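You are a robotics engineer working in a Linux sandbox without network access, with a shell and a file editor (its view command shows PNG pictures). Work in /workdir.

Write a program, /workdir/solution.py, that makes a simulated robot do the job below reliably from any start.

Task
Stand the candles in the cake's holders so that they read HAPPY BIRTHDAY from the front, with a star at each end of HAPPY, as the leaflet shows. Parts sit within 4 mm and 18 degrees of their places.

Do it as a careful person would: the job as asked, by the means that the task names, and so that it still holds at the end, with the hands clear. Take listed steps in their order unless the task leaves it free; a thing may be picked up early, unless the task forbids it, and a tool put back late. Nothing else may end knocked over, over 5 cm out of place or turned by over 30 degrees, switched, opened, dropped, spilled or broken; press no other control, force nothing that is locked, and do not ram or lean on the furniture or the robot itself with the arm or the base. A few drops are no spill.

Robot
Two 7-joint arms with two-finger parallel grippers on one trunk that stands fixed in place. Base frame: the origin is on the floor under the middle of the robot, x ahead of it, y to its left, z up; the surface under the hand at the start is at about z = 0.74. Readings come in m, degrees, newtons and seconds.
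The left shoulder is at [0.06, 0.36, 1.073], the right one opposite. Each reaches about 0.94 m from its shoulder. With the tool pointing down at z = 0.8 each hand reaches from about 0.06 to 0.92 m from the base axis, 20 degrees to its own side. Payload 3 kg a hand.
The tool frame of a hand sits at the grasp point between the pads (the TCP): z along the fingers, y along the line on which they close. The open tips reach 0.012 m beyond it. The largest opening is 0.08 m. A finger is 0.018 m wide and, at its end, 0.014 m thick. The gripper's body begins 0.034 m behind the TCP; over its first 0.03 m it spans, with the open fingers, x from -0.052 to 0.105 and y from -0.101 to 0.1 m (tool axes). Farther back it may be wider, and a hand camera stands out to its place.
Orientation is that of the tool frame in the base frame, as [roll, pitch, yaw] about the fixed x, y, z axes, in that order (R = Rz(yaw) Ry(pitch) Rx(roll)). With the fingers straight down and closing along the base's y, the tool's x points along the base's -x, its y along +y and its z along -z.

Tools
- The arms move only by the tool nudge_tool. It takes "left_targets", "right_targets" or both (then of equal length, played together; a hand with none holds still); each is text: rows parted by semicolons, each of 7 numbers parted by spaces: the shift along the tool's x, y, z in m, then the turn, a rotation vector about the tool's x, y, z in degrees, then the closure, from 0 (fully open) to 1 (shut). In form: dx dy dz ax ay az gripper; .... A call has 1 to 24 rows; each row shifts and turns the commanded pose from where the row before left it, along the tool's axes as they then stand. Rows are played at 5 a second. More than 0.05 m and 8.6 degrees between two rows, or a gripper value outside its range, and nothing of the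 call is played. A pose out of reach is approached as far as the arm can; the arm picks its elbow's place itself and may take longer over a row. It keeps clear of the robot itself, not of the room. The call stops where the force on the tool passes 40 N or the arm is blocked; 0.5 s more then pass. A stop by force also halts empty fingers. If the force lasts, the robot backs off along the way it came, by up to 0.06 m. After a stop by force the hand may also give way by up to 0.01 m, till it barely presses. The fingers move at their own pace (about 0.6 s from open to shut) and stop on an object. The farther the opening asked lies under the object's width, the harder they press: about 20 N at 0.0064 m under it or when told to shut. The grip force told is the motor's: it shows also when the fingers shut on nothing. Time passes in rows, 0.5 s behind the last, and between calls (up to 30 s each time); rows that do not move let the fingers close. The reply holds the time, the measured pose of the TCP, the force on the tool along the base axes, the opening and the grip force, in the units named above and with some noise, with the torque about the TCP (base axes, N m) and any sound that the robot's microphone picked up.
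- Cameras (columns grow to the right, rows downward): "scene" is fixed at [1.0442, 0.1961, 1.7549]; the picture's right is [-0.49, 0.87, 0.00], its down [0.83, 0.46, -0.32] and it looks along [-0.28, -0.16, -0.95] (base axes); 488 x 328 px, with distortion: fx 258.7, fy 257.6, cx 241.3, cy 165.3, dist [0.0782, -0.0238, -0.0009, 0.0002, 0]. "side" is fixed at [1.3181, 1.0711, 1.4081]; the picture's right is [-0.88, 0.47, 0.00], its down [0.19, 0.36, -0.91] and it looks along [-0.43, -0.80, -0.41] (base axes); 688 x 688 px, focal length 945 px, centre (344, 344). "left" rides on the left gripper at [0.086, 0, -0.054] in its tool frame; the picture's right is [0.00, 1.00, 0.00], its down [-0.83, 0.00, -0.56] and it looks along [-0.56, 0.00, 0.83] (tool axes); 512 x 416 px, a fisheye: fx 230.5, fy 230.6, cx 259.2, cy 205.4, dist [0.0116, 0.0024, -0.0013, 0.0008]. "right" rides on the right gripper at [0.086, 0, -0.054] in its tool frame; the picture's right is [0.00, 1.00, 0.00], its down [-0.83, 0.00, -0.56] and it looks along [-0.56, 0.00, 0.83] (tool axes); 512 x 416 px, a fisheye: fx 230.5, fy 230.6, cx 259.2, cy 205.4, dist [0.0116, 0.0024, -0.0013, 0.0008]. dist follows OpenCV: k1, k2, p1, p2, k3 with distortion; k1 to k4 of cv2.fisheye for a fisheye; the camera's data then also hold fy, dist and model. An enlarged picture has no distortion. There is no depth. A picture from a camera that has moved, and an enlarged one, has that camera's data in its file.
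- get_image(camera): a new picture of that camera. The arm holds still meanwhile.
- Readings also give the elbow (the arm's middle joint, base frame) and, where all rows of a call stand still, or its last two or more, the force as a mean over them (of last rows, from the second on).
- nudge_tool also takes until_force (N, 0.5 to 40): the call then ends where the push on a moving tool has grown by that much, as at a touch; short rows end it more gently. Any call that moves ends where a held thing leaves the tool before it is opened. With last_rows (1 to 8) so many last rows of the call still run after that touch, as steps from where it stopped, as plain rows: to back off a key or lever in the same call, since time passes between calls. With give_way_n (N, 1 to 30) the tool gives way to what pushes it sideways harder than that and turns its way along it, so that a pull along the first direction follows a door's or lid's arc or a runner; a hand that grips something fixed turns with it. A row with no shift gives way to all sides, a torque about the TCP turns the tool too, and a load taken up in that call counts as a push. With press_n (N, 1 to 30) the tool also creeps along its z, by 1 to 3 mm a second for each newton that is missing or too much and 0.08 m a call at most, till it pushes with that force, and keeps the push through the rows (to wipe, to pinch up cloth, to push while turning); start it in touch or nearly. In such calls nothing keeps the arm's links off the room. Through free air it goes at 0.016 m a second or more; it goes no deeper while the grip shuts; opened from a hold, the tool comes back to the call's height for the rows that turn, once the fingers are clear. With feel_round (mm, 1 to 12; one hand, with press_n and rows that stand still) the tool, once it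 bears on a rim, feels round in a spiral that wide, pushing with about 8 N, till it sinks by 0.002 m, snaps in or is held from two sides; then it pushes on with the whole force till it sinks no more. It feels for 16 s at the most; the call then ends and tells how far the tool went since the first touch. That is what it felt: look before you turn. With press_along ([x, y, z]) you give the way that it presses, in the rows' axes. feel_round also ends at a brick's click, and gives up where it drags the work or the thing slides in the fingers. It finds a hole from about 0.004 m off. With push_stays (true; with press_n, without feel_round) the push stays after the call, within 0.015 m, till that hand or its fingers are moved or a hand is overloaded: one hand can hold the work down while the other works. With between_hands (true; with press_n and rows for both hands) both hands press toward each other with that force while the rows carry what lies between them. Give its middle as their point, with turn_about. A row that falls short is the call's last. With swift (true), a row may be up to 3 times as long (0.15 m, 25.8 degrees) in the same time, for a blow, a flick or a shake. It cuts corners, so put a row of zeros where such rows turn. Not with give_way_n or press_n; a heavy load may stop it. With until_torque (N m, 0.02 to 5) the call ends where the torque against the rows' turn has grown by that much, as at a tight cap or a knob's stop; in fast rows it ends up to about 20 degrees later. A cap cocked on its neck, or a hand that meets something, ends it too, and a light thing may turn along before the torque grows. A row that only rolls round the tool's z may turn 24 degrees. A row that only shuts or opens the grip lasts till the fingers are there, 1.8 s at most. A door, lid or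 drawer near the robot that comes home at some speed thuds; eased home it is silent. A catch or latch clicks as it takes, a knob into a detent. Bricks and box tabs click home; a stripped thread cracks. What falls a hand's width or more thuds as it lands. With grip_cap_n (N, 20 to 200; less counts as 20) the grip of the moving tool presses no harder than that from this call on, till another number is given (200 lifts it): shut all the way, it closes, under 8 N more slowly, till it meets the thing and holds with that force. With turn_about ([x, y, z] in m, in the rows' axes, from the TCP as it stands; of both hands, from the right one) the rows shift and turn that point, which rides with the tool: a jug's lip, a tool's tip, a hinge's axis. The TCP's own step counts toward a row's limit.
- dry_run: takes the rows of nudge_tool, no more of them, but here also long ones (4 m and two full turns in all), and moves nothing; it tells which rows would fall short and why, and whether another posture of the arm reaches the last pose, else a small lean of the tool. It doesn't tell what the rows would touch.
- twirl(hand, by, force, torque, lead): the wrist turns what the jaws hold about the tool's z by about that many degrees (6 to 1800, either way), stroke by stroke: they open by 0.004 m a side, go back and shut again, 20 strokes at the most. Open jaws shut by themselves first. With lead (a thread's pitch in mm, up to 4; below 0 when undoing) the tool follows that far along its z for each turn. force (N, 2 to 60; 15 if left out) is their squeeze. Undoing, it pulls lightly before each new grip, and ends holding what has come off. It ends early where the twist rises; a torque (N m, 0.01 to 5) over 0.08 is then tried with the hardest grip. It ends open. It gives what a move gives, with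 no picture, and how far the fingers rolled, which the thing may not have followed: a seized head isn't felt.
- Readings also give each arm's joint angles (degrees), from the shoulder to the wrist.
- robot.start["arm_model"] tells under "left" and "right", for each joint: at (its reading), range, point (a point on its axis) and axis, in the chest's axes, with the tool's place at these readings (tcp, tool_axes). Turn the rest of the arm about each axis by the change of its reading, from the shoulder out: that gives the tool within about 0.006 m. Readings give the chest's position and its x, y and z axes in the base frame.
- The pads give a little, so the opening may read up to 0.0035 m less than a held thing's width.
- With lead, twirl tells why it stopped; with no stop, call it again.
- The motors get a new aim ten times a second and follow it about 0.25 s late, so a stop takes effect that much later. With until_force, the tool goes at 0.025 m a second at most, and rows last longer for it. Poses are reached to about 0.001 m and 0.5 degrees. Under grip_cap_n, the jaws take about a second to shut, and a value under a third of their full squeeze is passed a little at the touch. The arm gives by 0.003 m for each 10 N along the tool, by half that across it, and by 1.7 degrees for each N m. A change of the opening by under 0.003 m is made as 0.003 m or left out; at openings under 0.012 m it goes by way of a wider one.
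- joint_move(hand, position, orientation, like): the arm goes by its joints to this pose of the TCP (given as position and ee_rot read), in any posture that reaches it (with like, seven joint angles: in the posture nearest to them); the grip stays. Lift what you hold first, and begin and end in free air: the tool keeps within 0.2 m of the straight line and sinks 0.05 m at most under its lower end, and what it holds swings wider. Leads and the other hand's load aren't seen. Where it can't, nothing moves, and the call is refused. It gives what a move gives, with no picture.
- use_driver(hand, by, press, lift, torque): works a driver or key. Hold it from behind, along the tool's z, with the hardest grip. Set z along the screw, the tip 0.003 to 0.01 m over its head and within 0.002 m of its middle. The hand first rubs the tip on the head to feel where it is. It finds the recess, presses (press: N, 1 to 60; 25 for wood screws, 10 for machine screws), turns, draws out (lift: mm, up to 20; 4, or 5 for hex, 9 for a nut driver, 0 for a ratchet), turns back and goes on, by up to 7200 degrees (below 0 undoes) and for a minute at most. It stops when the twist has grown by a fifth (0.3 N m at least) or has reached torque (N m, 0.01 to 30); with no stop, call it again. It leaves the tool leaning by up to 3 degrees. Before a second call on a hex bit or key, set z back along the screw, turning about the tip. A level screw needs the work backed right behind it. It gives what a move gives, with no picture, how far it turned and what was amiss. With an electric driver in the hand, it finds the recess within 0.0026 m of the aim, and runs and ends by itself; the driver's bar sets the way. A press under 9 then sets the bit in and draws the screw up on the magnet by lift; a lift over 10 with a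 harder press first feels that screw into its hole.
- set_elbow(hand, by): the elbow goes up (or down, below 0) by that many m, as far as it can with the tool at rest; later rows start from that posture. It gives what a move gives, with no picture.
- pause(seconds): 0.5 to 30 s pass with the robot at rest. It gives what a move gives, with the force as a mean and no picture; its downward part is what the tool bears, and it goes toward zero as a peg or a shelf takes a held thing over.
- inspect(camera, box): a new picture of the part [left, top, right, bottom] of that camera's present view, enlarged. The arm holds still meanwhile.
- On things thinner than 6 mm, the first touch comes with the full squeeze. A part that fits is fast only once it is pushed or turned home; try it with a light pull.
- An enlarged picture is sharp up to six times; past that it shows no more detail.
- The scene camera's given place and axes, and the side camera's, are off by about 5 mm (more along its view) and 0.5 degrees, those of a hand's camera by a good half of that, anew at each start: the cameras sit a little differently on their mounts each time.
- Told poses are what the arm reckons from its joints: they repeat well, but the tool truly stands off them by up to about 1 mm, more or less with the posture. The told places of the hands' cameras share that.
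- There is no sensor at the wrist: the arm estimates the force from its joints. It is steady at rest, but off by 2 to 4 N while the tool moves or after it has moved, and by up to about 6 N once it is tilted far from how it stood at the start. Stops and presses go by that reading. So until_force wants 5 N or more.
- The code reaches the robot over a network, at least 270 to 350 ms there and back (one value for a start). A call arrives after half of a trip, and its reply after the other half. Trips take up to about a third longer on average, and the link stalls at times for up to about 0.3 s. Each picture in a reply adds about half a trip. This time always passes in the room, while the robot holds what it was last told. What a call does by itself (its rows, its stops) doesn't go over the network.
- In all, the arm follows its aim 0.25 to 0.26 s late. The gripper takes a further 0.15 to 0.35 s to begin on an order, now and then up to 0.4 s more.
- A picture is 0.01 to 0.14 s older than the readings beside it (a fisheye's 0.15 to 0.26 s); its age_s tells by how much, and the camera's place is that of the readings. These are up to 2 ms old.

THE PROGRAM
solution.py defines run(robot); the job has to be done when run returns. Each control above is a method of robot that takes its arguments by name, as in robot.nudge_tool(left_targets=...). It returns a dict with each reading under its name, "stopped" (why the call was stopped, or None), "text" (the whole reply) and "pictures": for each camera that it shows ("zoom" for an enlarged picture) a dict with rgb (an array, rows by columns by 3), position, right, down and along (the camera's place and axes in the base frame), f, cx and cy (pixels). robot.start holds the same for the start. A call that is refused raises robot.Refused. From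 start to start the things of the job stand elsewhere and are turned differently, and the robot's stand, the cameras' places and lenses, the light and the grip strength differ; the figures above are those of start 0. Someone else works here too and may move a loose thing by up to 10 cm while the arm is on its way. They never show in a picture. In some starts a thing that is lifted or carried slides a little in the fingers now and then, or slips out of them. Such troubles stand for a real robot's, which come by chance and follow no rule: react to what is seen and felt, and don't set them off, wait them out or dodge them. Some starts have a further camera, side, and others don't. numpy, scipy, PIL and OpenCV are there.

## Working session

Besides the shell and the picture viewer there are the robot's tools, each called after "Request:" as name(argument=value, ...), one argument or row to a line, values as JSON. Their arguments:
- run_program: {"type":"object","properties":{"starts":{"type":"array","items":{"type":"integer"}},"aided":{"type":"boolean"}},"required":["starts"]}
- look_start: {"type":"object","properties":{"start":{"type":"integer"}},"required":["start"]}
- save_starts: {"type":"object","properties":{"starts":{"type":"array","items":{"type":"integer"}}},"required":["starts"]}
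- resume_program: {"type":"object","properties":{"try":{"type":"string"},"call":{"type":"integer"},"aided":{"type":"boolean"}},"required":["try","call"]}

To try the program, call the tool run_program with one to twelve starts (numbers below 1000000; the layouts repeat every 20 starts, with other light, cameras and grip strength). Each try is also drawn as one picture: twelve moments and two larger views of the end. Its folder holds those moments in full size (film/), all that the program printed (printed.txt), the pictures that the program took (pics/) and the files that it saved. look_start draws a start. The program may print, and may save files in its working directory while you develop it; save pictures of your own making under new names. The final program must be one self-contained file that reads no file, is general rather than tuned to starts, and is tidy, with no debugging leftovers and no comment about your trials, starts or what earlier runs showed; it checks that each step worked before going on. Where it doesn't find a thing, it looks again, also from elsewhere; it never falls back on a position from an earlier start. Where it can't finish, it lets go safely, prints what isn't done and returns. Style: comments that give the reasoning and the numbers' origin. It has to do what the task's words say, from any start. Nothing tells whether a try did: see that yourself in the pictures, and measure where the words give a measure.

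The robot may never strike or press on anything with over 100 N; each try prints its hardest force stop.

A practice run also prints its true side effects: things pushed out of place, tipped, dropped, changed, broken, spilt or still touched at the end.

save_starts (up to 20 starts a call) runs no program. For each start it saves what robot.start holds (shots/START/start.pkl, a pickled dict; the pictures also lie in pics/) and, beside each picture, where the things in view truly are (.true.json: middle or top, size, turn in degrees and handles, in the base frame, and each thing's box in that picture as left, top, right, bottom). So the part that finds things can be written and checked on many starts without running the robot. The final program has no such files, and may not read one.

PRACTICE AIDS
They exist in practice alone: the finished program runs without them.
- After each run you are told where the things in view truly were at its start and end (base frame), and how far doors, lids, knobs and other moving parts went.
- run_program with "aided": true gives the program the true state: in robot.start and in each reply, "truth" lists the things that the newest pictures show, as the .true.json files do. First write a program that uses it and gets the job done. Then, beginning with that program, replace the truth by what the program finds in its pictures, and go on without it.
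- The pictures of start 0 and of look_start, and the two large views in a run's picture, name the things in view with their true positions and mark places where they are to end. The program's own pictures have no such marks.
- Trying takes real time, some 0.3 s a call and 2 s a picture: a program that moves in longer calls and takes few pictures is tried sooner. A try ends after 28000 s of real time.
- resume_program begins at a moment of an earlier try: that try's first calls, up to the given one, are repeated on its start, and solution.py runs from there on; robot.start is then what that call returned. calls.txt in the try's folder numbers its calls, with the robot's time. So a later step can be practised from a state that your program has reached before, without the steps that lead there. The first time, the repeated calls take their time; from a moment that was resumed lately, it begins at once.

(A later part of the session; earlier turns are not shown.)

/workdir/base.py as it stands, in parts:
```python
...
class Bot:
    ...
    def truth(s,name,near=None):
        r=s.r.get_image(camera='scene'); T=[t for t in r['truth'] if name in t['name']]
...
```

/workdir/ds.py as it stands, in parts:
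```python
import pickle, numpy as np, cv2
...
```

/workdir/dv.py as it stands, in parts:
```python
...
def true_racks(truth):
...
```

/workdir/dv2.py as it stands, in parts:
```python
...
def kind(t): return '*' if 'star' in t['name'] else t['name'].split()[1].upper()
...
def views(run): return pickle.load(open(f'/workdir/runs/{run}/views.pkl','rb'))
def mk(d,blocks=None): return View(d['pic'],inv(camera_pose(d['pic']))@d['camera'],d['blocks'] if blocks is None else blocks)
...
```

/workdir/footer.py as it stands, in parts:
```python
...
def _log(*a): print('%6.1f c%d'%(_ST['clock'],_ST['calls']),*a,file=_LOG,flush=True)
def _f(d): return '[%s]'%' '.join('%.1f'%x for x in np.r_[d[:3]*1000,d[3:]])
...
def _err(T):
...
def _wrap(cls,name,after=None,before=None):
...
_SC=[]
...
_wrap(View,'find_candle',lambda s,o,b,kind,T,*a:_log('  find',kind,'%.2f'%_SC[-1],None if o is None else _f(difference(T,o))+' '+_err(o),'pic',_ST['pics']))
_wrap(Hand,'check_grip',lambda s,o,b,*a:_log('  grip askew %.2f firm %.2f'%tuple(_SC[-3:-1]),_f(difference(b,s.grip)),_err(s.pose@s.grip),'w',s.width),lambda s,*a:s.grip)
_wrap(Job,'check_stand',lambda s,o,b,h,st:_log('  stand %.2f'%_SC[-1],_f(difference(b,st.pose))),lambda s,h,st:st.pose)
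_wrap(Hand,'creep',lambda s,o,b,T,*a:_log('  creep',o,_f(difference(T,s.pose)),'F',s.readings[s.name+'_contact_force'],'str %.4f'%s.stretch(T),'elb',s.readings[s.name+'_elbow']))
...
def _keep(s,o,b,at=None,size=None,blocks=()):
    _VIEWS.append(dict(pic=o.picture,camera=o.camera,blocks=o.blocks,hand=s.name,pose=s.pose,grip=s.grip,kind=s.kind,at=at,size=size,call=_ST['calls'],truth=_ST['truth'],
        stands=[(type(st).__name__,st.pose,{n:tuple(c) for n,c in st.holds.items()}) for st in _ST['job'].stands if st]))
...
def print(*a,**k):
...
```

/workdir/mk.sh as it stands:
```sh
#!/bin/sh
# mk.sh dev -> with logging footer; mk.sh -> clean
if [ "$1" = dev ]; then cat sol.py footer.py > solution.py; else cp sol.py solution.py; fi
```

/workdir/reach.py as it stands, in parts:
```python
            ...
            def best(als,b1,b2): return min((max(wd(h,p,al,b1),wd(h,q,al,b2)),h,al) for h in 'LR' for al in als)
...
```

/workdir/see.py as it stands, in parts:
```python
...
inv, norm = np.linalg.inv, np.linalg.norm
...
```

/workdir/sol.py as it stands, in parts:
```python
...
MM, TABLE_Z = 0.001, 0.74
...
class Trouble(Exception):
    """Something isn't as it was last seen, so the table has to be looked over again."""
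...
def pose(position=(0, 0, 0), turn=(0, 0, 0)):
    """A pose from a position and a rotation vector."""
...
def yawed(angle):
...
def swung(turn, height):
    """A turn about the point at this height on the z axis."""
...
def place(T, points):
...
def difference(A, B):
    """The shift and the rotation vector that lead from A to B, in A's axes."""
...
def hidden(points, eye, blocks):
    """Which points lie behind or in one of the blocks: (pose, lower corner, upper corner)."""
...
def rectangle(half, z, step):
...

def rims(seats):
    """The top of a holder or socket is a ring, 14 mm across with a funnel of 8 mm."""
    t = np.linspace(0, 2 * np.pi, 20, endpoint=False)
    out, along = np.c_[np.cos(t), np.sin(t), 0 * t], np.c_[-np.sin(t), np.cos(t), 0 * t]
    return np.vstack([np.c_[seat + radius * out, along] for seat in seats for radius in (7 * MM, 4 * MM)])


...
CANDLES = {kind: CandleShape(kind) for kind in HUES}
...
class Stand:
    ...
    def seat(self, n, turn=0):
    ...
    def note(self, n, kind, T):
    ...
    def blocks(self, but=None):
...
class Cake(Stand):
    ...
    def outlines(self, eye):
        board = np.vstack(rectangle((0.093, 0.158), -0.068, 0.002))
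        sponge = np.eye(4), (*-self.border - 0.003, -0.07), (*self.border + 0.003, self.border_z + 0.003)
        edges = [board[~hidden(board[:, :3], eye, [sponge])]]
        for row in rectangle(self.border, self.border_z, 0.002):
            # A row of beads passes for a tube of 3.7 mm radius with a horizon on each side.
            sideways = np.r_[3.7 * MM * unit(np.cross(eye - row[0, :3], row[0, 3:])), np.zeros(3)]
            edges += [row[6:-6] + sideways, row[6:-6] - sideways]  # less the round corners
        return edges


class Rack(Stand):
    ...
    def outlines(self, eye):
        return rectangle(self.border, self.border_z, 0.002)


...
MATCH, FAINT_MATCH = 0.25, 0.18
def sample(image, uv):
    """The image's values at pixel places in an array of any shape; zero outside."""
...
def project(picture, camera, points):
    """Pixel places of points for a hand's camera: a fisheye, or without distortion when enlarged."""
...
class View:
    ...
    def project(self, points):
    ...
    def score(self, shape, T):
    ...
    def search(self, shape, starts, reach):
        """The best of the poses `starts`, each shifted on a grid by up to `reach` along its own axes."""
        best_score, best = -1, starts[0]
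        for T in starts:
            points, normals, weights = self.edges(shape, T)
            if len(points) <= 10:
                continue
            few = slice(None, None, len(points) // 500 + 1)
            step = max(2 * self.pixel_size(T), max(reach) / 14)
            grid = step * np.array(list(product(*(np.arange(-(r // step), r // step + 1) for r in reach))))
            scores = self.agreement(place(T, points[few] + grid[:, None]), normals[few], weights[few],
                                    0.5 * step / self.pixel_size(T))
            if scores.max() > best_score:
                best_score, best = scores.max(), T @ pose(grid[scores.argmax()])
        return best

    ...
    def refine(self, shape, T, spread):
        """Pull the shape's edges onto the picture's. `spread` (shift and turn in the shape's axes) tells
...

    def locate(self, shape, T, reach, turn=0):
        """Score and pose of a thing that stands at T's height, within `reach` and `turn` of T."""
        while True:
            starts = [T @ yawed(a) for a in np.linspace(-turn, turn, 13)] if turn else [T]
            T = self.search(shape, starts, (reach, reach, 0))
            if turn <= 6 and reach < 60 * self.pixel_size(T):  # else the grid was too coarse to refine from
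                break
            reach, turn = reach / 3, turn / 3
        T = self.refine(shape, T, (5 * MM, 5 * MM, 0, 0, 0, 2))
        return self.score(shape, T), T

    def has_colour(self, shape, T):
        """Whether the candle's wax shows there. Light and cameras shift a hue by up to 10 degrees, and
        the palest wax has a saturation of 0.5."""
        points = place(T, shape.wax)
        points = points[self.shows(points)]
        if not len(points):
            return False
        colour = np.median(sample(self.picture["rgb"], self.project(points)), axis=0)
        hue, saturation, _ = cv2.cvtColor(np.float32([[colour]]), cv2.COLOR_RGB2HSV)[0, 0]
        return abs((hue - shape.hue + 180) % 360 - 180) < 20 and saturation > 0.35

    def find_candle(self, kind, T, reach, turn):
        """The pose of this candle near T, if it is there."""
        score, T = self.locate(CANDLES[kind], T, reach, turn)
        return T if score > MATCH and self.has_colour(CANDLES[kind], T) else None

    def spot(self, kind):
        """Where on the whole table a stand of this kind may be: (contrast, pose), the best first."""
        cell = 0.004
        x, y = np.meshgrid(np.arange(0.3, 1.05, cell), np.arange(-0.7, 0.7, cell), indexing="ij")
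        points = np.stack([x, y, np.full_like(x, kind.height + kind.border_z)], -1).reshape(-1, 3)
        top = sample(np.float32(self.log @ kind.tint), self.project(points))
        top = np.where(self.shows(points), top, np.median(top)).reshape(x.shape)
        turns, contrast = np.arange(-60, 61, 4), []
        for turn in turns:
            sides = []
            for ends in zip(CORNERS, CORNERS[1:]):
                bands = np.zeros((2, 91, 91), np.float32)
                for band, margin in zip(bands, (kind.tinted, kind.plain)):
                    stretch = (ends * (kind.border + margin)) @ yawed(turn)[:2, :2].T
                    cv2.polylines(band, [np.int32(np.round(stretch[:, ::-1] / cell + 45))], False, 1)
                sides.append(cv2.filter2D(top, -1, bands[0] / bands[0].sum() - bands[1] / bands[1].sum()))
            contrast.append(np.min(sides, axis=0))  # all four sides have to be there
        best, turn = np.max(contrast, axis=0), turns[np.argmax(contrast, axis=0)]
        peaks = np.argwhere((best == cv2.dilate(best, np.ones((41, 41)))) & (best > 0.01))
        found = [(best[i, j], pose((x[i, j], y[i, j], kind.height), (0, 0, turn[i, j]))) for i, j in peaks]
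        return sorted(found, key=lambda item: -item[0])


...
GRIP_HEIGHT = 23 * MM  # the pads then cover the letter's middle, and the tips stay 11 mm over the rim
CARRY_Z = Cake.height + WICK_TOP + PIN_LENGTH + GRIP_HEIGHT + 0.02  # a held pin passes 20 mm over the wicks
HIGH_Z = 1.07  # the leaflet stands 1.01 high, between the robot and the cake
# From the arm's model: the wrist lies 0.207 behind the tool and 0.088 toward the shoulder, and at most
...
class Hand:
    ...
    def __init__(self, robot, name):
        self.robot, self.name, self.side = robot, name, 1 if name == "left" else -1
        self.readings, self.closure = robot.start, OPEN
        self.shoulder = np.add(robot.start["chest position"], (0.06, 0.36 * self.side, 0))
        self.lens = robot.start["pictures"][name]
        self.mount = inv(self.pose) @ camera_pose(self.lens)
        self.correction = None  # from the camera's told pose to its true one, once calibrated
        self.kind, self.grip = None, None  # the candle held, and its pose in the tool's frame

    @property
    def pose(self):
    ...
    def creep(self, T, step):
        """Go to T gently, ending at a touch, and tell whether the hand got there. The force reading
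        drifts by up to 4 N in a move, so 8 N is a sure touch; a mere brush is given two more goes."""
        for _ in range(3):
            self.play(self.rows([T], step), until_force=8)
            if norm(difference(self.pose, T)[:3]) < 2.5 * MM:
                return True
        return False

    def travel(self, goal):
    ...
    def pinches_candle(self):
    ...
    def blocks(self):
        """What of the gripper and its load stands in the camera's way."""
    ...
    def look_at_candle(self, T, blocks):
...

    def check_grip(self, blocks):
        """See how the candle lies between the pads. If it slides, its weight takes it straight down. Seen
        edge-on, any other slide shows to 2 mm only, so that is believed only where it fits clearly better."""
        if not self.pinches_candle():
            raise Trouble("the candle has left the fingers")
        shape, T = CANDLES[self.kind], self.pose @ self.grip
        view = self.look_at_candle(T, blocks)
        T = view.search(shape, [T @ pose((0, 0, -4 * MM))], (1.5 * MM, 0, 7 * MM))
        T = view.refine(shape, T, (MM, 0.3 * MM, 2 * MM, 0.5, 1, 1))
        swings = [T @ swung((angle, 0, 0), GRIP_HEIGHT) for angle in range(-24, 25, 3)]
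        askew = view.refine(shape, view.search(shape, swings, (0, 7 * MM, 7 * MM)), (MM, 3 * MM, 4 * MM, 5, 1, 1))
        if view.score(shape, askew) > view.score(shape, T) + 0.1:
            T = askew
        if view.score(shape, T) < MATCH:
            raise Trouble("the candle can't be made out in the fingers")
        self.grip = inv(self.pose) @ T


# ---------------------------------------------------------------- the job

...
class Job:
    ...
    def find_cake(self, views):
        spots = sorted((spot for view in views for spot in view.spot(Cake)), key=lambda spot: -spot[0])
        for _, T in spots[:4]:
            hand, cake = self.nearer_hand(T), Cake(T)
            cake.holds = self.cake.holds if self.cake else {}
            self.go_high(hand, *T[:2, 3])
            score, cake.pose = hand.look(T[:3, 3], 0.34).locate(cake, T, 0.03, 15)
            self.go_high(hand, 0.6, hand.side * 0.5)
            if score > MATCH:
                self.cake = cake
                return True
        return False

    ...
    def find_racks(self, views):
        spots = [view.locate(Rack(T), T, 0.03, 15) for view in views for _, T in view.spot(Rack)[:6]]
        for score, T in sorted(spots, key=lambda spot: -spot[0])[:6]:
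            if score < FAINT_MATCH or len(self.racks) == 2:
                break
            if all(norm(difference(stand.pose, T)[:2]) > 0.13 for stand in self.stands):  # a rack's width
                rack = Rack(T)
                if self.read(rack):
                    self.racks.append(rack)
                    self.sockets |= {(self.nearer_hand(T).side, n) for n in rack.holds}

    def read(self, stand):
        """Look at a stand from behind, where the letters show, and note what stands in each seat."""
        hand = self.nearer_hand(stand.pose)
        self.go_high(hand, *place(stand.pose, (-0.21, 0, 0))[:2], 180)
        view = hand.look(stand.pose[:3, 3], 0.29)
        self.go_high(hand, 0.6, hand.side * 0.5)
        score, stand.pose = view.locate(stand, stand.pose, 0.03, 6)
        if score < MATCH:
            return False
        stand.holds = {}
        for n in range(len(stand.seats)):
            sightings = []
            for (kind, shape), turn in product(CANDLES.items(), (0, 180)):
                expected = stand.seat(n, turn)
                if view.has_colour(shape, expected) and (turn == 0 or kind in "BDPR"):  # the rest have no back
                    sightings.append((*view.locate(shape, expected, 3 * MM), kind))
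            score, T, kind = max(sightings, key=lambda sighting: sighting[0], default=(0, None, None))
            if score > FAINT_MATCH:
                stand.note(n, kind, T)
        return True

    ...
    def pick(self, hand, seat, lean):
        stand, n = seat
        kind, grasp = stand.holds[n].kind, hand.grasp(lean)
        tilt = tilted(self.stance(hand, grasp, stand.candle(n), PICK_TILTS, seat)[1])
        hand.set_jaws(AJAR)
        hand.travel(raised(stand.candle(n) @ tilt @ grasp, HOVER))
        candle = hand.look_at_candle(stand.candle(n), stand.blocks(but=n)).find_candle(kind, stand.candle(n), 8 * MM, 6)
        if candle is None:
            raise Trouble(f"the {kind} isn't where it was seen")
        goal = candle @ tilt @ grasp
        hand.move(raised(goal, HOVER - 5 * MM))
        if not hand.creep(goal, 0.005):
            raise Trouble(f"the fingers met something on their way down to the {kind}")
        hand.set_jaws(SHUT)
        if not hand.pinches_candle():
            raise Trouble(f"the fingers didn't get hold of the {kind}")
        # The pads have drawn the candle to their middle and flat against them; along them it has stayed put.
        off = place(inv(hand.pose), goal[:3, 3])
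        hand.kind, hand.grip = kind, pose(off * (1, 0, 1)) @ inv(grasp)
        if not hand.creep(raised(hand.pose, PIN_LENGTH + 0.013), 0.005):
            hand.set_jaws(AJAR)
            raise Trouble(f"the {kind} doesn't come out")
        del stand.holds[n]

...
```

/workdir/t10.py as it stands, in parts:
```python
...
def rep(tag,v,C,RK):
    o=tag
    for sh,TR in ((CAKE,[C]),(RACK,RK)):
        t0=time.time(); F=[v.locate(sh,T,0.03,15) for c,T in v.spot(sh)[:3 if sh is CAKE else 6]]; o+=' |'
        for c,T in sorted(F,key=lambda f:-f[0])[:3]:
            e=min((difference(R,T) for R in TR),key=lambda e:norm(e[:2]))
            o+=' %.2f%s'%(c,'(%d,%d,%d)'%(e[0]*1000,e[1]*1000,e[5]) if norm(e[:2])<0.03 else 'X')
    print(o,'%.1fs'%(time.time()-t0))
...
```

View /workdir/my/a.png

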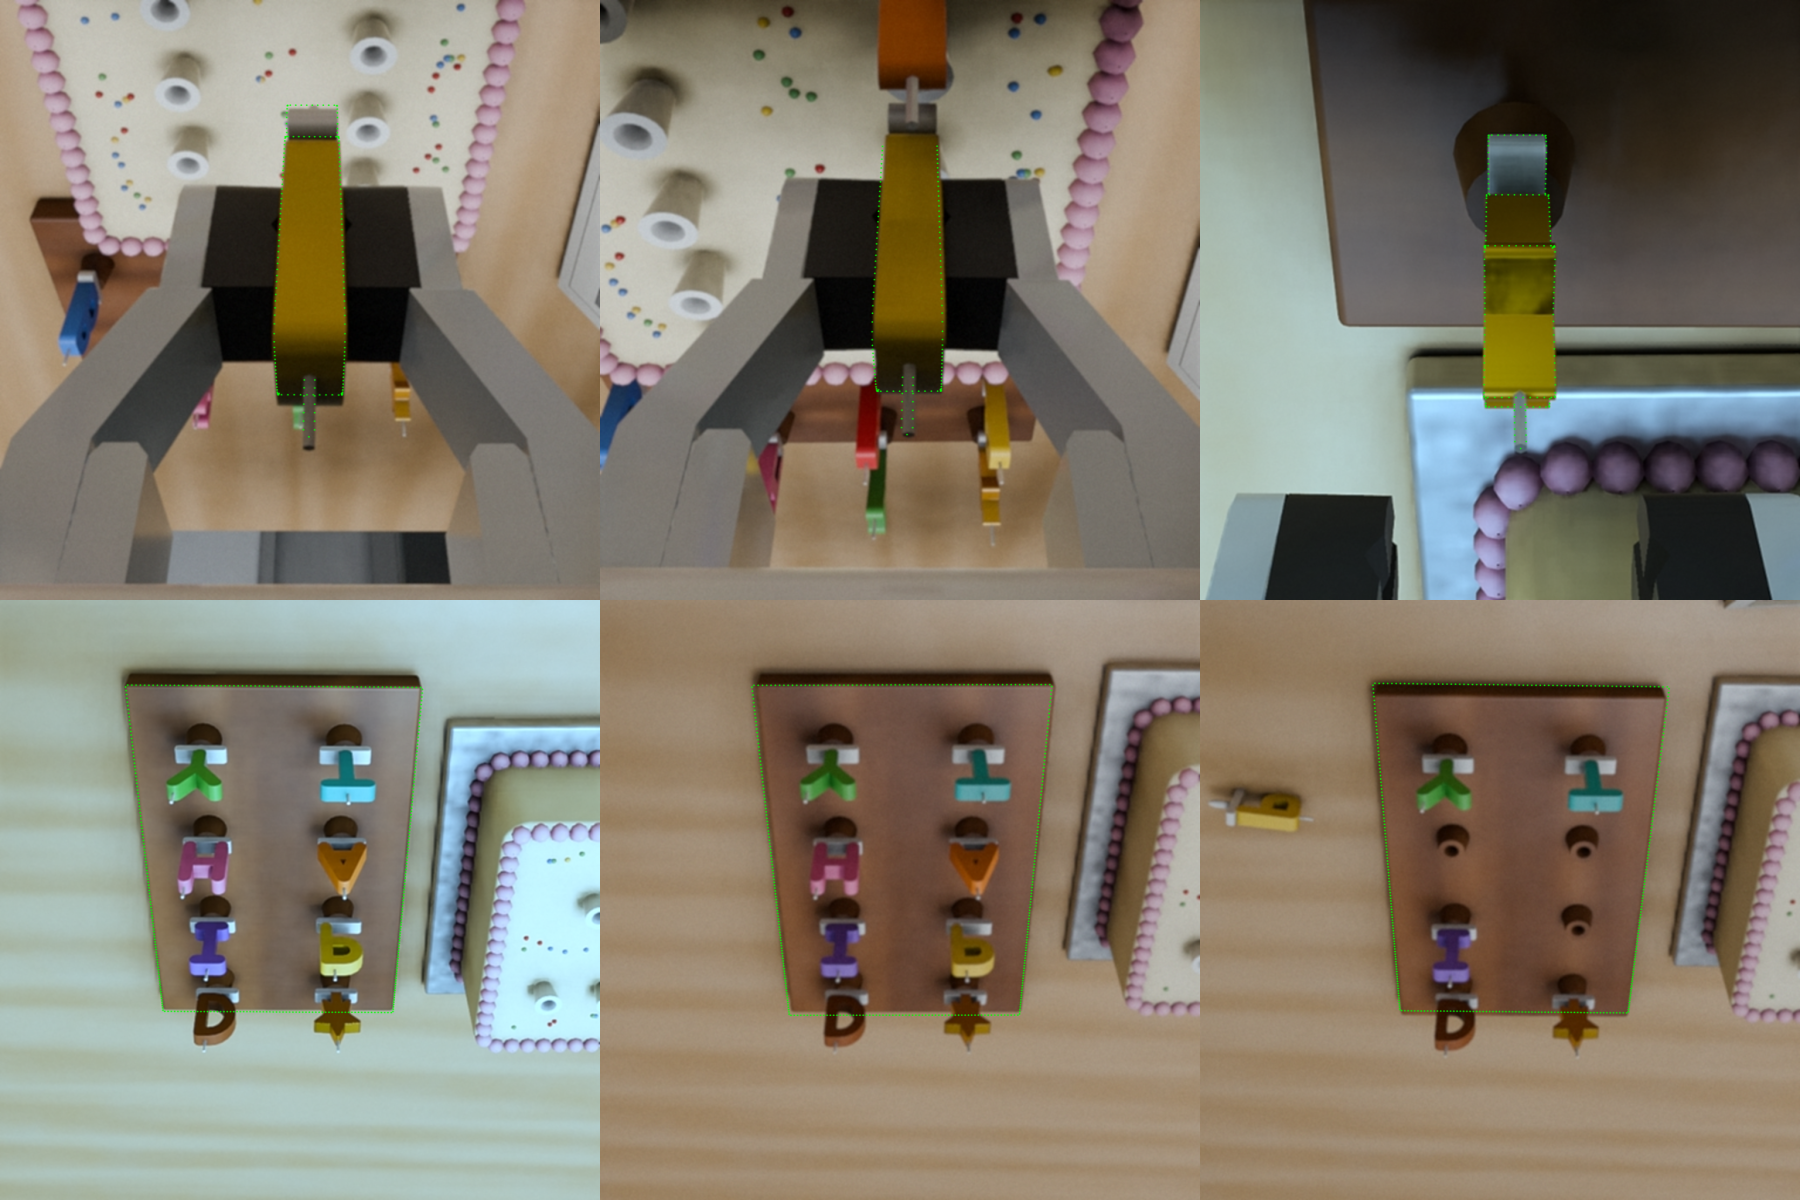

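```bash
cd /workdir; python - <<'EOF'
s=open('sol.py').read()
a=s.index('    def check_grip(self, blocks):'); b=s.index('# ---------------------------------------------------------------- the job')
s=s[:a]+'''    def take(self, kind, grip, blocks):
        """Note a candle just grasped, and how it looks. The camera is still off by a mm or two: across the
        pads that is taken into the grip, where it cancels the same error at the holder; along them it is
        kept apart, so that it doesn't pass for a slide later on."""
        shape, T = CANDLES[kind], self.pose @ grip
        view = self.look_at_candle(T, blocks)
        seen = view.refine(shape, view.search(shape, [T], (1.5 * MM, 3 * MM, 3 * MM)), FIRM)
        self.bias = pose(difference(T, seen)[:3] * (0, 1, 1))
        self.kind, self.grip = kind, inv(self.pose) @ seen @ inv(self.bias)

    def check_grip(self, blocks):
        """See whether the candle has slid or swung between the pads. Edge-on, that shows to 2 mm only,
        so each further freedom is believed only where it fits clearly better."""
        if not self.pinches_candle():
            raise Trouble("the candle has left the fingers")
        shape, before = CANDLES[self.kind], self.pose @ self.grip @ self.bias
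        view = self.look_at_candle(before, blocks)
        T = view.refine(shape, before, FIRM)
        for angles, spread in (([0], FIRM), (range(-24, 25, 3), (MM, 3 * MM, 3 * MM, 4, 1, 1))):
            starts = [before @ pose((0, 0, -3 * MM)) @ swung((angle, 0, 0), GRIP_HEIGHT) for angle in angles]
            other = view.refine(shape, view.search(shape, starts, (0, 7 * MM, 8 * MM)), spread)
            if view.score(shape, other) > view.score(shape, T) + 0.1:
                T = other
        if view.score(shape, T) < MATCH:
            raise Trouble("the candle can't be made out in the fingers")
        self.grip = inv(self.pose) @ T @ inv(self.bias)


'''+s[b:]
s=s.replace('''        self.kind, self.grip = None, None  # the candle held, and its pose in the tool's frame
''','''        self.kind, self.grip, self.bias = None, None, None  # the candle held, and its pose in the tool's frame
''')
s=s.replace('''HIGH_Z = 1.07''','''FIRM = (0.5 * MM, 0.5 * MM, 0.5 * MM, 0.5, 1, 1)  # the spread of a candle's pose in a grip that has held
HIGH_Z = 1.07''')
s=s.replace('''        hand.kind, hand.grip = kind, pose(off * (1, 0, 1)) @ inv(grasp)
''','''        hand.take(kind, pose(off * (1, 0, 1)) @ inv(grasp), stand.blocks(but=n))
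''')
# colour: loose prefilter only
a=s.index('    def has_colour(self'); b=s.index('    def find_candle(')
s=s[:a]+'''    def has_colour(self, shape, T):
        """Whether the candle's wax may show there. A camera's colour cast shifts a hue by up to 25 degrees."""
        colour = np.median(sample(self.picture["rgb"], self.project(place(T, shape.wax))), axis=0)
        hue = cv2.cvtColor(np.float32([[colour]]), cv2.COLOR_RGB2HSV)[0, 0, 0]
        return abs((hue - shape.hue + 180) % 360 - 180) < 45

'''+s[b:]
s=s.replace("return T if score > MATCH and self.has_colour(CANDLES[kind], T) else None","return T if score > MATCH else None")
# boards
s=s.replace('''def rims(seats):''','''def plate(half, bottom, top, eye):
    """The level edges of a board, as far as the board doesn't hide them itself."""
    edges = np.vstack(rectangle(half, top, 2 * MM) + rectangle(half, bottom, 2 * MM))
    inner = np.eye(4), (*-np.array(half) + MM, bottom), (*np.array(half) - MM, top - MM)
    return edges[~hidden(edges[:, :3], eye, [inner])]


def rims(seats):''')
s=s.replace("        board = np.vstack(rectangle((0.093, 0.158), -0.068, 0.002))\n","        board = plate((0.093, 0.158), TABLE_Z - self.height, -0.068, eye)\n")
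s=s.replace("        return rectangle(self.border, self.border_z, 0.002)\n","        return [plate(self.border, TABLE_Z - self.height, self.border_z, eye)]\n")
s=s.replace("max(reach) / 14)","max(reach) / 20)")
a=s.index('    def locate(self'); b=s.index('    def has_colour(self')
s=s[:a]+'''    def locate(self, shape, T, reach, turn=0):
        """Score and pose of a thing that stands at T's height, within `reach` and `turn` of T."""
        starts = [T @ yawed(angle) for angle in np.linspace(-turn, turn, 13)] if turn else [T]
        T = self.refine(shape, self.search(shape, starts, (reach, reach, 0)), (5 * MM, 5 * MM, 0, 0, 0, 2))
        return self.score(shape, T), T

'''+s[b:]
s=s.replace("np.arange(0.3, 1.05, cell), np.arange(-0.7, 0.7, cell)","np.arange(0.3, 1.05, cell), np.arange(-0.65, 0.65, cell)")
s=s.replace('''        found = [(best[i, j], pose((x[i, j], y[i, j], kind.height), (0, 0, turn[i, j]))) for i, j in peaks]
''','''        found = [(best[i, j], pose((x[i, j], y[i, j], kind.height), (0, 0, turn[i, j]))) for i, j in peaks
                 if np.hypot(x[i, j], abs(y[i, j]) - 0.2) < 0.95]  # what lies farther is of no use to either hand
''')
s=s.replace("locate(cake, T, 0.03, 15)","locate(cake, T, 0.025, 9)").replace("view.locate(Rack(T), T, 0.03, 15)","view.locate(Rack(T), T, 0.02, 9)").replace("view.locate(stand, stand.pose, 0.03, 6)","view.locate(stand, stand.pose, 0.02, 6)")
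s=s.replace("view.locate(shape, expected, 3 * MM)","view.locate(shape, expected, 4 * MM)")
open('sol.py','w').write(s)
EOF
cat > u9.py <<'EOF'
# far-view regression: spot -> locate, find_cake zoom, read
from dv2 import *
import sys, util
from dv import true_racks
rng=np.random.default_rng(0)
def truth_stands(run):
    s=int(run.split('start')[1])%20; return true_racks(util.truth(s))
def read(v,st):
    out={};best_empty=0
    for n in range(len(st.seats)):
        S_=[]
        for (k,sh),turn in product(CANDLES.items(),(0,180)):
            E=st.seat(n,turn)
            if v.has_colour(sh,E) and (turn==0 or k in 'BDPR'): S_.append((round(v.locate(sh,E,4*MM)[0],2),k+'r'*(turn>0)))
        out[n]=sorted(S_)[::-1][:2]
    return out
for run in sys.argv[1:]:
    V=views(run); C,RK=truth_stands(run); print(run); o={'wide':[], 'top':[], 'cake':[], 'rack':[]}; nread=0
    for d in V:
        if d['size'] is None and d['pose'][2,3]>1.05 and len(o['wide'])<6:
            v=mk(d); sp=v.spot(Cake); e=difference(C,sp[0][1]) if sp else np.zeros(6); t='%d,%d,%d'%(e[0]*1000,e[1]*1000,e[5])
            for sc,T in sorted([v.locate(Rack(T),T,0.02,9) for _,T in v.spot(Rack)[:6]],key=lambda x:-x[0])[:3]:
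                e=min((difference(R,T) for R in RK),key=lambda e:norm(e[:2])); t+=' %.2f'%sc+('(%d,%d,%d)'%(e[0]*1000,e[1]*1000,e[5]) if norm(e[:2])<0.03 else 'X')
            o['wide'].append(t)
        if d['size'] in (0.29,0.34):
            R=min([C,*RK],key=lambda R:norm(R[:2,3]-d['at'][:2]))
            if norm(R[:2,3]-d['at'][:2])>0.03: continue
            key='top' if d['size']>0.3 else 'cake' if R is C else 'rack'
            if len(o[key])>=8 and d['call']<V[-12]['call']: continue
            v=mk(d); st=(Cake if R is C else Rack)(R@pose((*rng.uniform(-.01,.01,2),0),(0,0,rng.uniform(-4,4))))
            sc,T=v.locate(st,st.pose,*((0.025,9) if key=='top' else (0.02,6))); e=difference(R,T); o[key].append('%.2f(%.0f,%.0f,%.1f)'%(sc,e[0]*1000,e[1]*1000,e[5]))
            if key!='top' and (len(o[key])<=(1 if key=='cake' else 2) or d['call']>=V[-3]['call']):
                st.pose=T; print('    ',key,' '.join('/'.join('%s%.2f'%(k,s) for s,k in r).replace('0.','.') or '-' for r in read(v,st).values()))
    for k in o: print('  ',k,' | '.join(o[k]))
EOF
time python u9.py 010_start40 010_start50 009_start41
```

```text
010_start40
     cake Rr.04/A.04 Rr.04/R.04 A.05/R.03 A.05/R.04 R.04/A.04 R.04/A.04 Pr.04/R.03 Dr.08/Rr.06 D.05/Dr.04 R.05/P.04 R.05/Rr.04 Rr.04/R.04 Dr.05/Rr.03 Dr.05/Rr.04 D.06/Rr.04
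     rack P.47/R.40 R.40/P.34 A.42/R.12 B.44/Br.28 *.35/A.12 Y.52/Dr.13 H.44/Rr.22 P.01/Rr-.00
     rack Y.51/P.16 H.43/R.24 I.43/Dr.19 D.46/P.33 T.47/Pr.20 A.41/Rr.16 P.44/R.38 *.30/Dr.13
     cake *.31/Dr.10 H.39/R.21 A.44/Pr.13 P.41/R.35 R.04/Rr.03 Y.39 *.32/Dr.10 B.44/Br.24 I.36 R.39/P.31 T.42/A.03 H.38/Rr.21 D.42/P.29 A.40/R.14 D.06/Rr.04
     rack Y.51 A.04/Rr.03 R.05/A.05 R.03/Pr.03 H.04/Pr.03 P.05/H.04 A.08/Dr.06 Pr.03/P.03
     rack A.05/H.04 Rr.06/Pr.06 A.05/Rr.04 Rr.03/R.03 H.04/*.04 R.06/Pr.06 A.07/Dr.06 Rr-.00/R.00
   wide -1,2,0 0.51(-2,5,0) 0.19X 0.14X | 6,6,0 0.46(2,0,0) 0.10X 0.10X | -1,2,0 0.55(-2,3,0) 0.20X 0.15X | 2,-1,0 0.49(0,0,0) 0.25X 0.11X | -1,2,0 0.53(0,1,0) 0.19X 0.09X | -1,-5,0 0.45(1,-3,0) 0.13X 0.08X
   top 0.40(-1,4,-0.5) | 0.40(-0,3,-0.2) | 0.39(-0,2,-0.1) | 0.48(0,1,-0.3) | 0.50(0,1,-0.4) | 0.50(0,1,-0.3)
   cake 0.39(-2,2,-0.4) | 0.38(-2,2,-0.3) | 0.38(-2,2,-0.3) | 0.39(-2,2,-0.3) | 0.34(-2,2,-0.2) | 0.34(-2,2,-0.3)
   rack 0.58(-1,2,0.1) | 0.55(0,2,-0.1) | 0.60(-1,2,0.1) | 0.54(-0,1,-0.3) | 0.59(-1,2,0.1) | 0.54(-0,2,-0.3) | 0.59(-1,2,0.1) | 0.54(-0,1,-0.3) | 0.59(-1,2,-0.1) | 0.55(-0,-0,0.6) | 0.56(0,0,0.1) | 0.55(-4,2,-0.0)
010_start50
     cake Rr.04/P.04 Rr.05/R.04 A.05/R.04 A.05/R.04 Rr.04/R.04 R.04/A.04 P.04/A.04 Dr.08/Rr.05 D.04/R.03 D.04/Rr.03 R.05/P.05 *.05/Rr.04 Dr.05/P.04 Dr.05/Rr.04 D.07/R.06
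     rack P.44/R.39 R.38/P.32 A.41/R.13 B.43/Br.29 *.35/A.14 Y.51/P.14 H.46/R.24 Rr-.00/P-.00
     rack Y.52/T.35 H.45/R.27 I.46/H.11 D.50/P.34 T.51 A.41/Rr.15 P.46/D.30 *.33/Dr.11
     cake *.29/Pr.10 H.40/Rr.22 A.40/R.14 P.38/R.34 P.40/R.36 Y.38 *.31/P.09 B.44/Br.26 D.05/Rr.03 R.36/P.28 T.42/A.03 Rr.04/P.04 D.42/P.30 A.36/R.14 D.07/R.06
     rack H.04/Rr.03 Pr.07/Rr.06 A.08/R.06 Rr.02/R.02 H.04/*.04 R.06/P.06 A.08/Pr.06 P-.00/Rr-.01
     rack Y.52 H.45/R.26 I.47/H.12 Y.03/T.03 H.04/Rr.03 P.05/A.05 Dr.07/A.07 Y.04/T.04
   wide -1,-1,3 0.56(0,1,0) 0.22(3,5,0) 0.10X | 3,5,0 0.23(2,6,-2) 0.17X 0.11X | -1,-1,0 0.54(0,3,0) 0.13X 0.07X | 0,2,0 0.52(1,0,0) 0.18X 0.17X | 0,2,0 0.54(0,1,0) 0.22X 0.11X | -1,-1,0 0.50(0,-3,0) 0.29(1,-4,0) 0.20X
   top 0.44(-1,6,-0.3) | 0.44(-1,-0,-0.0) | 0.45(-1,-0,-0.0) | 0.47(1,-1,0.2) | 0.45(-0,0,-0.2) | 0.45(-0,0,-0.1) | 0.45(-1,0,-0.2) | 0.44(-0,-1,-0.0) | 0.44(-0,-0,-0.1) | 0.43(-1,-0,-0.1)
   cake 0.44(-1,1,0.2) | 0.43(-1,1,0.2) | 0.44(-1,1,0.3) | 0.43(-0,1,0.2) | 0.43(-1,1,0.2) | 0.43(-0,1,0.2) | 0.43(-1,1,0.3) | 0.43(-1,1,0.3) | 0.40(-1,1,0.3) | 0.40(-1,1,0.3)
   rack 0.66(1,2,0.5) | 0.55(0,0,0.3) | 0.66(1,2,0.5) | 0.55(0,0,0.2) | 0.65(1,2,0.5) | 0.55(0,0,0.2) | 0.66(1,2,0.5) | 0.54(0,0,0.3) | 0.67(1,1,0.5) | 0.60(-2,2,0.4) | 0.67(1,1,0.5) | 0.58(-2,0,0.5)
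009_start41
     cake A.04/Rr.03 A.05/Rr.04 A.04/R.03 A.05/R.04 R.04/Rr.03 R.04/Rr.03 Rr.03/R.03 Dr.07/D.06 H.05/Dr.04 R.04/H.04 R.04/P.04 P.05/Rr.04 H.05/Dr.05 H.05/Rr.04 P.06/D.06
     rack P.48/R.40 R.40/P.34 A.45/R.14 B.46/Br.27 *.33/A.11 Y.50/Dr.13 H.45/Rr.22 R-.00/P-.00
     rack Y.52/Pr.13 H.45/Rr.25 I.47/Rr.20 D.49/P.33 T.49/Pr.19 A.42/Rr.15 P.49/R.40 *.35/Dr.11
   wide 4,-3,-1 0.52(3,-1,0) 0.28X 0.18X | 4,-3,-1 0.47(0,1,0) 0.25(3,-5,-1) 0.17X | 1,0,-1 0.58(0,0,0) 0.29X 0.28X | 1,0,-1 0.48(-1,0,0) 0.29(0,-2,0) 0.12X | 1,0,-1 0.57(0,0,0) 0.27X 0.22(-1,3,0) | 1,0,-1 0.49(-1,1,0) 0.11X 0.11X
   top 0.37(4,-2,0.4) | 0.39(-1,0,0.1) | 0.37(1,0,0.3) | 0.40(-1,0,0.1) | 0.39(-1,0,0.1) | 0.40(-1,1,0.1) | 0.40(-1,0,0.1) | 0.38(-2,4,0.5) | 0.38(-2,3,0.5) | 0.41(-1,4,0.5) | 0.38(-1,4,0.5)
   cake 0.38(1,2,0.2) | 0.36(0,2,0.2) | 0.35(1,2,0.2) | 0.35(1,2,0.2) | 0.35(1,2,0.2) | 0.35(0,2,0.2) | 0.35(0,2,0.2) | 0.34(-0,5,0.5)
   rack 0.61(1,2,0.1) | 0.56(-0,1,-0.2) | 0.62(1,2,0.1) | 0.56(-1,1,-0.0) | 0.63(1,2,0.1) | 0.58(-1,1,-0.1) | 0.62(1,2,0.1) | 0.57(-1,1,0.0)
real	4m13.715s
user	6m40.228s
sys	0m1.236s
```

```bash
cd /workdir; python - <<'EOF'
s=open('sol.py').read()
a=s.index('    def has_colour(self'); b=s.index('    def find_candle(')
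s=s[:a]+'''    def identify(self, seat):
        """The kind and pose of the candle that stands at this place, if one does."""
        best_score, best = FAINT_MATCH, None
        for (kind, shape), turn in product(CANDLES.items(), (0, 180)):
            T = seat @ yawed(turn)
            colour = np.median(sample(self.picture["rgb"], self.project(place(T, shape.wax))), axis=0)
            hue = cv2.cvtColor(np.float32([[colour]]), cv2.COLOR_RGB2HSV)[0, 0, 0]
            off = abs((hue - shape.hue + 180) % 360 - 180)
            # A colour cast shifts a hue by up to 25 degrees, so the hue only tips the scales, as between
            # P and R. Letters that look the same from behind aren't tried from both sides.
            if off < 45 and (turn == 0 or kind in "BDPR"):
                score, T = self.locate(shape, T, 4 * MM)
                if score - off / 500 > best_score:
                    best_score, best = score - off / 500, (kind, T)
        return best

'''+s[b:]
a=s.index('            sightings = []\n            for (kind, shape), turn'); b=s.index('        return True\n\n    # ------------------------------------------------------------ planning')
s=s[:a]+'''            if found := view.identify(stand.seat(n)):
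                stand.note(n, *found)
'''+s[b:]
open('sol.py','w').write(s)
f=open('footer.py').read()
f=f.replace("""_log('  grip askew %.2f firm %.2f'%tuple(_SC[-3:-1]),""","""_log('  grip askew %.2f slid %.2f firm %.2f'%(_SC[-3],_SC[-5],_SC[-4]),""")
f=f.replace("_wrap(Job,'check_stand'","""_wrap(Hand,'take',lambda s,o,b,k,g,bl:_log('  take %.2f'%_ST['view'].score(CANDLES[k],s.pose@s.grip@s.bias),_f(difference(g,s.grip@s.bias)),_err(s.pose@s.grip)))
_wrap(Job,'check_stand'""")
f=f.replace("    _VIEWS.append(dict(pic=o.picture,","    _ST['view']=o\n    _VIEWS.append(dict(bias=s.bias,pic=o.picture,")
open('footer.py','w').write(f)
EOF
./mk.sh dev; python -c "import sol"
```

```text
(no output)
```

Request:
run_program(
  starts=[40,50,42,44],
  aided=true,
)

```text
start 40: the program ran to its end; ended at 1097 s after 461 calls; force stops 0; side effects: none; picture: runs/011_start40/film.png
truly, at the start (base frame, m): birthday cake middle [0.738, 0.097, 0.779], turned 90.0 degrees; star candle middle [0.679, 0.39, 0.778], turned 90.0 degrees; letter h candle middle [0.733, -0.19, 0.778], turned 90.0 degrees; letter a candle middle [0.787, 0.322, 0.778], turned 90.0 degrees; letter p candle middle [0.787, -0.122, 0.778], turned 90.0 degrees; letter p candle middle [0.679, 0.322, 0.778], turned 90.0 degrees; letter y candle middle [0.679, -0.19, 0.778], turned 90.0 degrees; star candle middle [0.841, -0.122, 0.778], turned 90.0 degrees; letter b candle middle [0.841, 0.322, 0.778], turned 90.0 degrees; letter i candle middle [0.787, -0.19, 0.778], turned 90.0 degrees; letter r candle middle [0.733, 0.322, 0.778], turned 90.0 degrees; letter t candle middle [0.679, -0.122, 0.778], turned 90.0 degrees; letter h candle middle [0.787, 0.39, 0.778], turned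 90.0 degrees; letter d candle middle [0.841, -0.19, 0.778], turned 90.0 degrees; letter a candle middle [0.733, -0.122, 0.778], turned 90.0 degrees; letter y candle middle [0.733, 0.39, 0.778], turned 90.0 degrees
truly, at the end (base frame, m): birthday cake middle [0.738, 0.097, 0.779], turned 90.0 degrees; star candle middle [0.709, 0.19, 0.83], turned 89.0 degrees; letter h candle middle [0.708, 0.035, 0.83], turned 91.0 degrees; letter a candle middle [0.766, 0.174, 0.83], turned 90.0 degrees; letter p candle middle [0.708, 0.096, 0.83], turned 90.0 degrees; letter p candle middle [0.708, 0.128, 0.83], turned 90.0 degrees; letter y candle middle [0.68, -0.159, 0.766], turned 90.0 degrees; star candle middle [0.708, 0.004, 0.83], turned 88.0 degrees; letter b candle middle [0.766, -0.012, 0.83], turned 89.0 degrees; letter i candle middle [0.766, 0.019, 0.83], turned 90.0 degrees; letter r candle middle [0.766, 0.05, 0.83], turned 90.0 degrees; letter t candle middle [0.766, 0.081, 0.83], turned 89.0 degrees; letter h candle middle [0.766, 0.112, 0.83], turned 90.0 degrees; letter d candle middle [0.766, 0.143, 0.83], turned 90.0 degrees; letter a candle middle [0.708, 0.066, 0.83], turned 90.0 degrees; letter y candle middle [0.708, 0.159, 0.83], turned 89.0 degrees
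Looking again: the cake or the rack isn't where it was seen
Trying another seat: the Y doesn't stand where it was put
Not done: Y in holder 15

start 50: the program ran to its end; ended at 743 s after 372 calls; force stops 0; side effects: none; picture: runs/011_start50/film.png
truly, at the start (base frame, m): birthday cake middle [0.765, -0.06, 0.779], turned 91.0 degrees; star candle middle [0.679, 0.24, 0.778], turned 90.0 degrees; letter h candle middle [0.733, -0.34, 0.778], turned 90.0 degrees; letter a candle middle [0.787, 0.172, 0.778], turned 90.0 degrees; letter p candle middle [0.787, -0.272, 0.778], turned 90.0 degrees; letter p candle middle [0.679, 0.172, 0.778], turned 90.0 degrees; letter y candle middle [0.679, -0.34, 0.778], turned 90.0 degrees; star candle middle [0.841, -0.272, 0.778], turned 90.0 degrees; letter b candle middle [0.841, 0.172, 0.778], turned 90.0 degrees; letter i candle middle [0.787, -0.34, 0.778], turned 90.0 degrees; letter r candle middle [0.733, 0.172, 0.778], turned 90.0 degrees; letter t candle middle [0.679, -0.272, 0.778], turned 90.0 degrees; letter h candle middle [0.787, 0.24, 0.778], turned 90.0 degrees; letter d candle middle [0.841, -0.34, 0.778], turned 90.0 degrees; letter a candle middle [0.733, -0.272, 0.778], turned 90.0 degrees; letter y candle middle [0.733, 0.24, 0.778], turned 90.0 degrees
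truly, at the end (base frame, m): birthday cake middle [0.765, -0.06, 0.779], turned 91.0 degrees; star candle middle [0.733, 0.032, 0.83], turned 91.0 degrees; letter h candle middle [0.736, -0.123, 0.83], turned 91.0 degrees; letter a candle middle [0.791, 0.018, 0.83], turned 91.0 degrees; letter p candle middle [0.735, -0.061, 0.83], turned 91.0 degrees; letter p candle middle [0.734, -0.03, 0.83], turned 92.0 degrees; letter y candle middle [0.734, 0.001, 0.83], turned 92.0 degrees; star candle middle [0.736, -0.154, 0.83], turned 91.0 degrees; letter b candle middle [0.794, -0.169, 0.83], turned 92.0 degrees; letter i candle middle [0.794, -0.137, 0.83], turned 91.0 degrees; letter r candle middle [0.793, -0.107, 0.83], turned 91.0 degrees; letter t candle middle [0.793, -0.076, 0.83], turned 91.0 degrees; letter h candle middle [0.792, -0.044, 0.83], turned 91.0 degrees; letter d candle middle [0.792, -0.013, 0.83], turned 91.0 degrees; letter a candle middle [0.735, -0.092, 0.83], turned 92.0 degrees; letter y candle middle [0.791, 0.049, 0.83], turned 91.0 degrees
The cake reads HAPPY BIRTHDAY.

start 42: the program ran to its end; ended at 288 s after 131 calls; force stops 0; side effects: none; picture: runs/011_start42/film.png
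truly, at the start (base frame, m): birthday cake middle [0.731, 0.102, 0.779], turned 86.0 degrees; star candle middle [0.623, 0.389, 0.778], turned 92.0 degrees; letter h candle middle [0.683, -0.19, 0.778], turned 90.0 degrees; letter a candle middle [0.733, 0.324, 0.778], turned 92.0 degrees; letter p candle middle [0.737, -0.122, 0.778], turned 90.0 degrees; letter p candle middle [0.625, 0.321, 0.778], turned 92.0 degrees; letter y candle middle [0.629, -0.19, 0.778], turned 90.0 degrees; star candle middle [0.791, -0.122, 0.778], turned 90.0 degrees; letter b candle middle [0.787, 0.325, 0.778], turned 92.0 degrees; letter i candle middle [0.737, -0.19, 0.778], turned 90.0 degrees; letter r candle middle [0.679, 0.322, 0.778], turned 92.0 degrees; letter t candle middle [0.629, -0.122, 0.778], turned 90.0 degrees; letter h candle middle [0.731, 0.392, 0.778], turned 92.0 degrees; letter d candle middle [0.791, -0.19, 0.778], turned 90.0 degrees; letter a candle middle [0.683, -0.122, 0.778], turned 90.0 degrees; letter y candle middle [0.677, 0.39, 0.778], turned 92.0 degrees
truly, at the end (base frame, m): birthday cake middle [0.731, 0.102, 0.779], turned 86.0 degrees; star candle middle [0.623, 0.389, 0.778], turned 92.0 degrees; letter h candle middle [0.697, 0.042, 0.83], turned 86.0 degrees; letter a candle middle [0.733, 0.324, 0.778], turned 92.0 degrees; letter p candle middle [0.702, 0.104, 0.83], turned 86.0 degrees; letter p candle middle [0.704, 0.136, 0.83], turned 86.0 degrees; letter y candle middle [0.63, -0.19, 0.778], turned 90.0 degrees; star candle middle [0.792, -0.122, 0.778], turned 90.0 degrees; letter b candle middle [0.787, 0.325, 0.778], turned 92.0 degrees; letter i candle middle [0.738, -0.19, 0.778], turned 90.0 degrees; letter r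 candle middle [0.679, 0.322, 0.778], turned 92.0 degrees; letter t candle middle [0.63, -0.122, 0.778], turned 90.0 degrees; letter h candle middle [0.731, 0.392, 0.778], turned 92.0 degrees; letter d candle middle [0.792, -0.19, 0.778], turned 90.0 degrees; letter a candle middle [0.699, 0.074, 0.83], turned 86.0 degrees; letter y candle middle [0.677, 0.39, 0.778], turned 92.0 degrees
Looking again: the left hand didn't get where it was sent (None)
Looking again: the left hand didn't get where it was sent (None)
Looking again: the left hand didn't get where it was sent (None)
Looking again: the left hand didn't get where it was sent (None)
Looking again: the left hand didn't get where it was sent (None)
Looking again: the left hand didn't get where it was sent (None)
Looking again: the left hand didn't get where it was sent (None)
Looking again: the left hand didn't get where it was sent (None)
Looking again: the left hand didn't get where it was sent (None)
Looking again: the left hand didn't get where it was sent (None)
Looking again: the left hand didn't get where it was sent (None)
Looking again: the left hand didn't get where it was sent (None)
Not done: Y in holder 6, * in holder 1, * in holder 7, B in holder 8, I in holder 9, R in holder 10, T in holder 11, H in holder 12, D in holder 13, A in holder 14, Y in holder 15

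start 44: the program ran to its end; ended at 666 s after 353 calls; force stops 0; side effects: none; picture: runs/011_start44/film.png
truly, at the start (base frame, m): birthday cake middle [0.702, 0.091, 0.779], turned 91.0 degrees; star candle middle [0.629, 0.39, 0.778], turned 90.0 degrees; letter h candle middle [0.683, -0.19, 0.778], turned 90.0 degrees; letter a candle middle [0.737, 0.322, 0.778], turned 90.0 degrees; letter p candle middle [0.737, -0.122, 0.778], turned 90.0 degrees; letter p candle middle [0.629, 0.322, 0.778], turned 90.0 degrees; letter y candle middle [0.629, -0.19, 0.778], turned 90.0 degrees; star candle middle [0.791, -0.122, 0.778], turned 90.0 degrees; letter b candle middle [0.791, 0.322, 0.778], turned 90.0 degrees; letter i candle middle [0.737, -0.19, 0.778], turned 90.0 degrees; letter r candle middle [0.683, 0.322, 0.778], turned 90.0 degrees; letter t candle middle [0.629, -0.122, 0.778], turned 90.0 degrees; letter h candle middle [0.737, 0.39, 0.778], turned 90.0 degrees; letter d candle middle [0.791, -0.19, 0.778], turned 90.0 degrees; letter a candle middle [0.683, -0.122, 0.778], turned 90.0 degrees; letter y candle middle [0.683, 0.39, 0.778], turned 90.0 degrees
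truly, at the end (base frame, m): birthday cake middle [0.701, 0.091, 0.779], turned 91.0 degrees; star candle middle [0.67, 0.183, 0.83], turned 91.0 degrees; letter h candle middle [0.673, 0.028, 0.83], turned 90.0 degrees; letter a candle middle [0.728, 0.169, 0.83], turned 91.0 degrees; letter p candle middle [0.672, 0.09, 0.83], turned 92.0 degrees; letter p candle middle [0.671, 0.121, 0.83], turned 92.0 degrees; letter y candle middle [0.67, 0.152, 0.83], turned 92.0 degrees; star candle middle [0.673, -0.003, 0.83], turned 91.0 degrees; letter b candle middle [0.732, -0.017, 0.83], turned 91.0 degrees; letter i candle middle [0.731, 0.013, 0.83], turned 92.0 degrees; letter r candle middle [0.731, 0.044, 0.83], turned 91.0 degrees; letter t candle middle [0.73, 0.076, 0.83], turned 91.0 degrees; letter h candle middle [0.729, 0.107, 0.83], turned 91.0 degrees; letter d candle middle [0.728, 0.138, 0.83], turned 91.0 degrees; letter a candle middle [0.672, 0.059, 0.83], turned 92.0 degrees; letter y candle middle [0.727, 0.2, 0.83], turned 91.0 degrees
The cake reads HAPPY BIRTHDAY.
```

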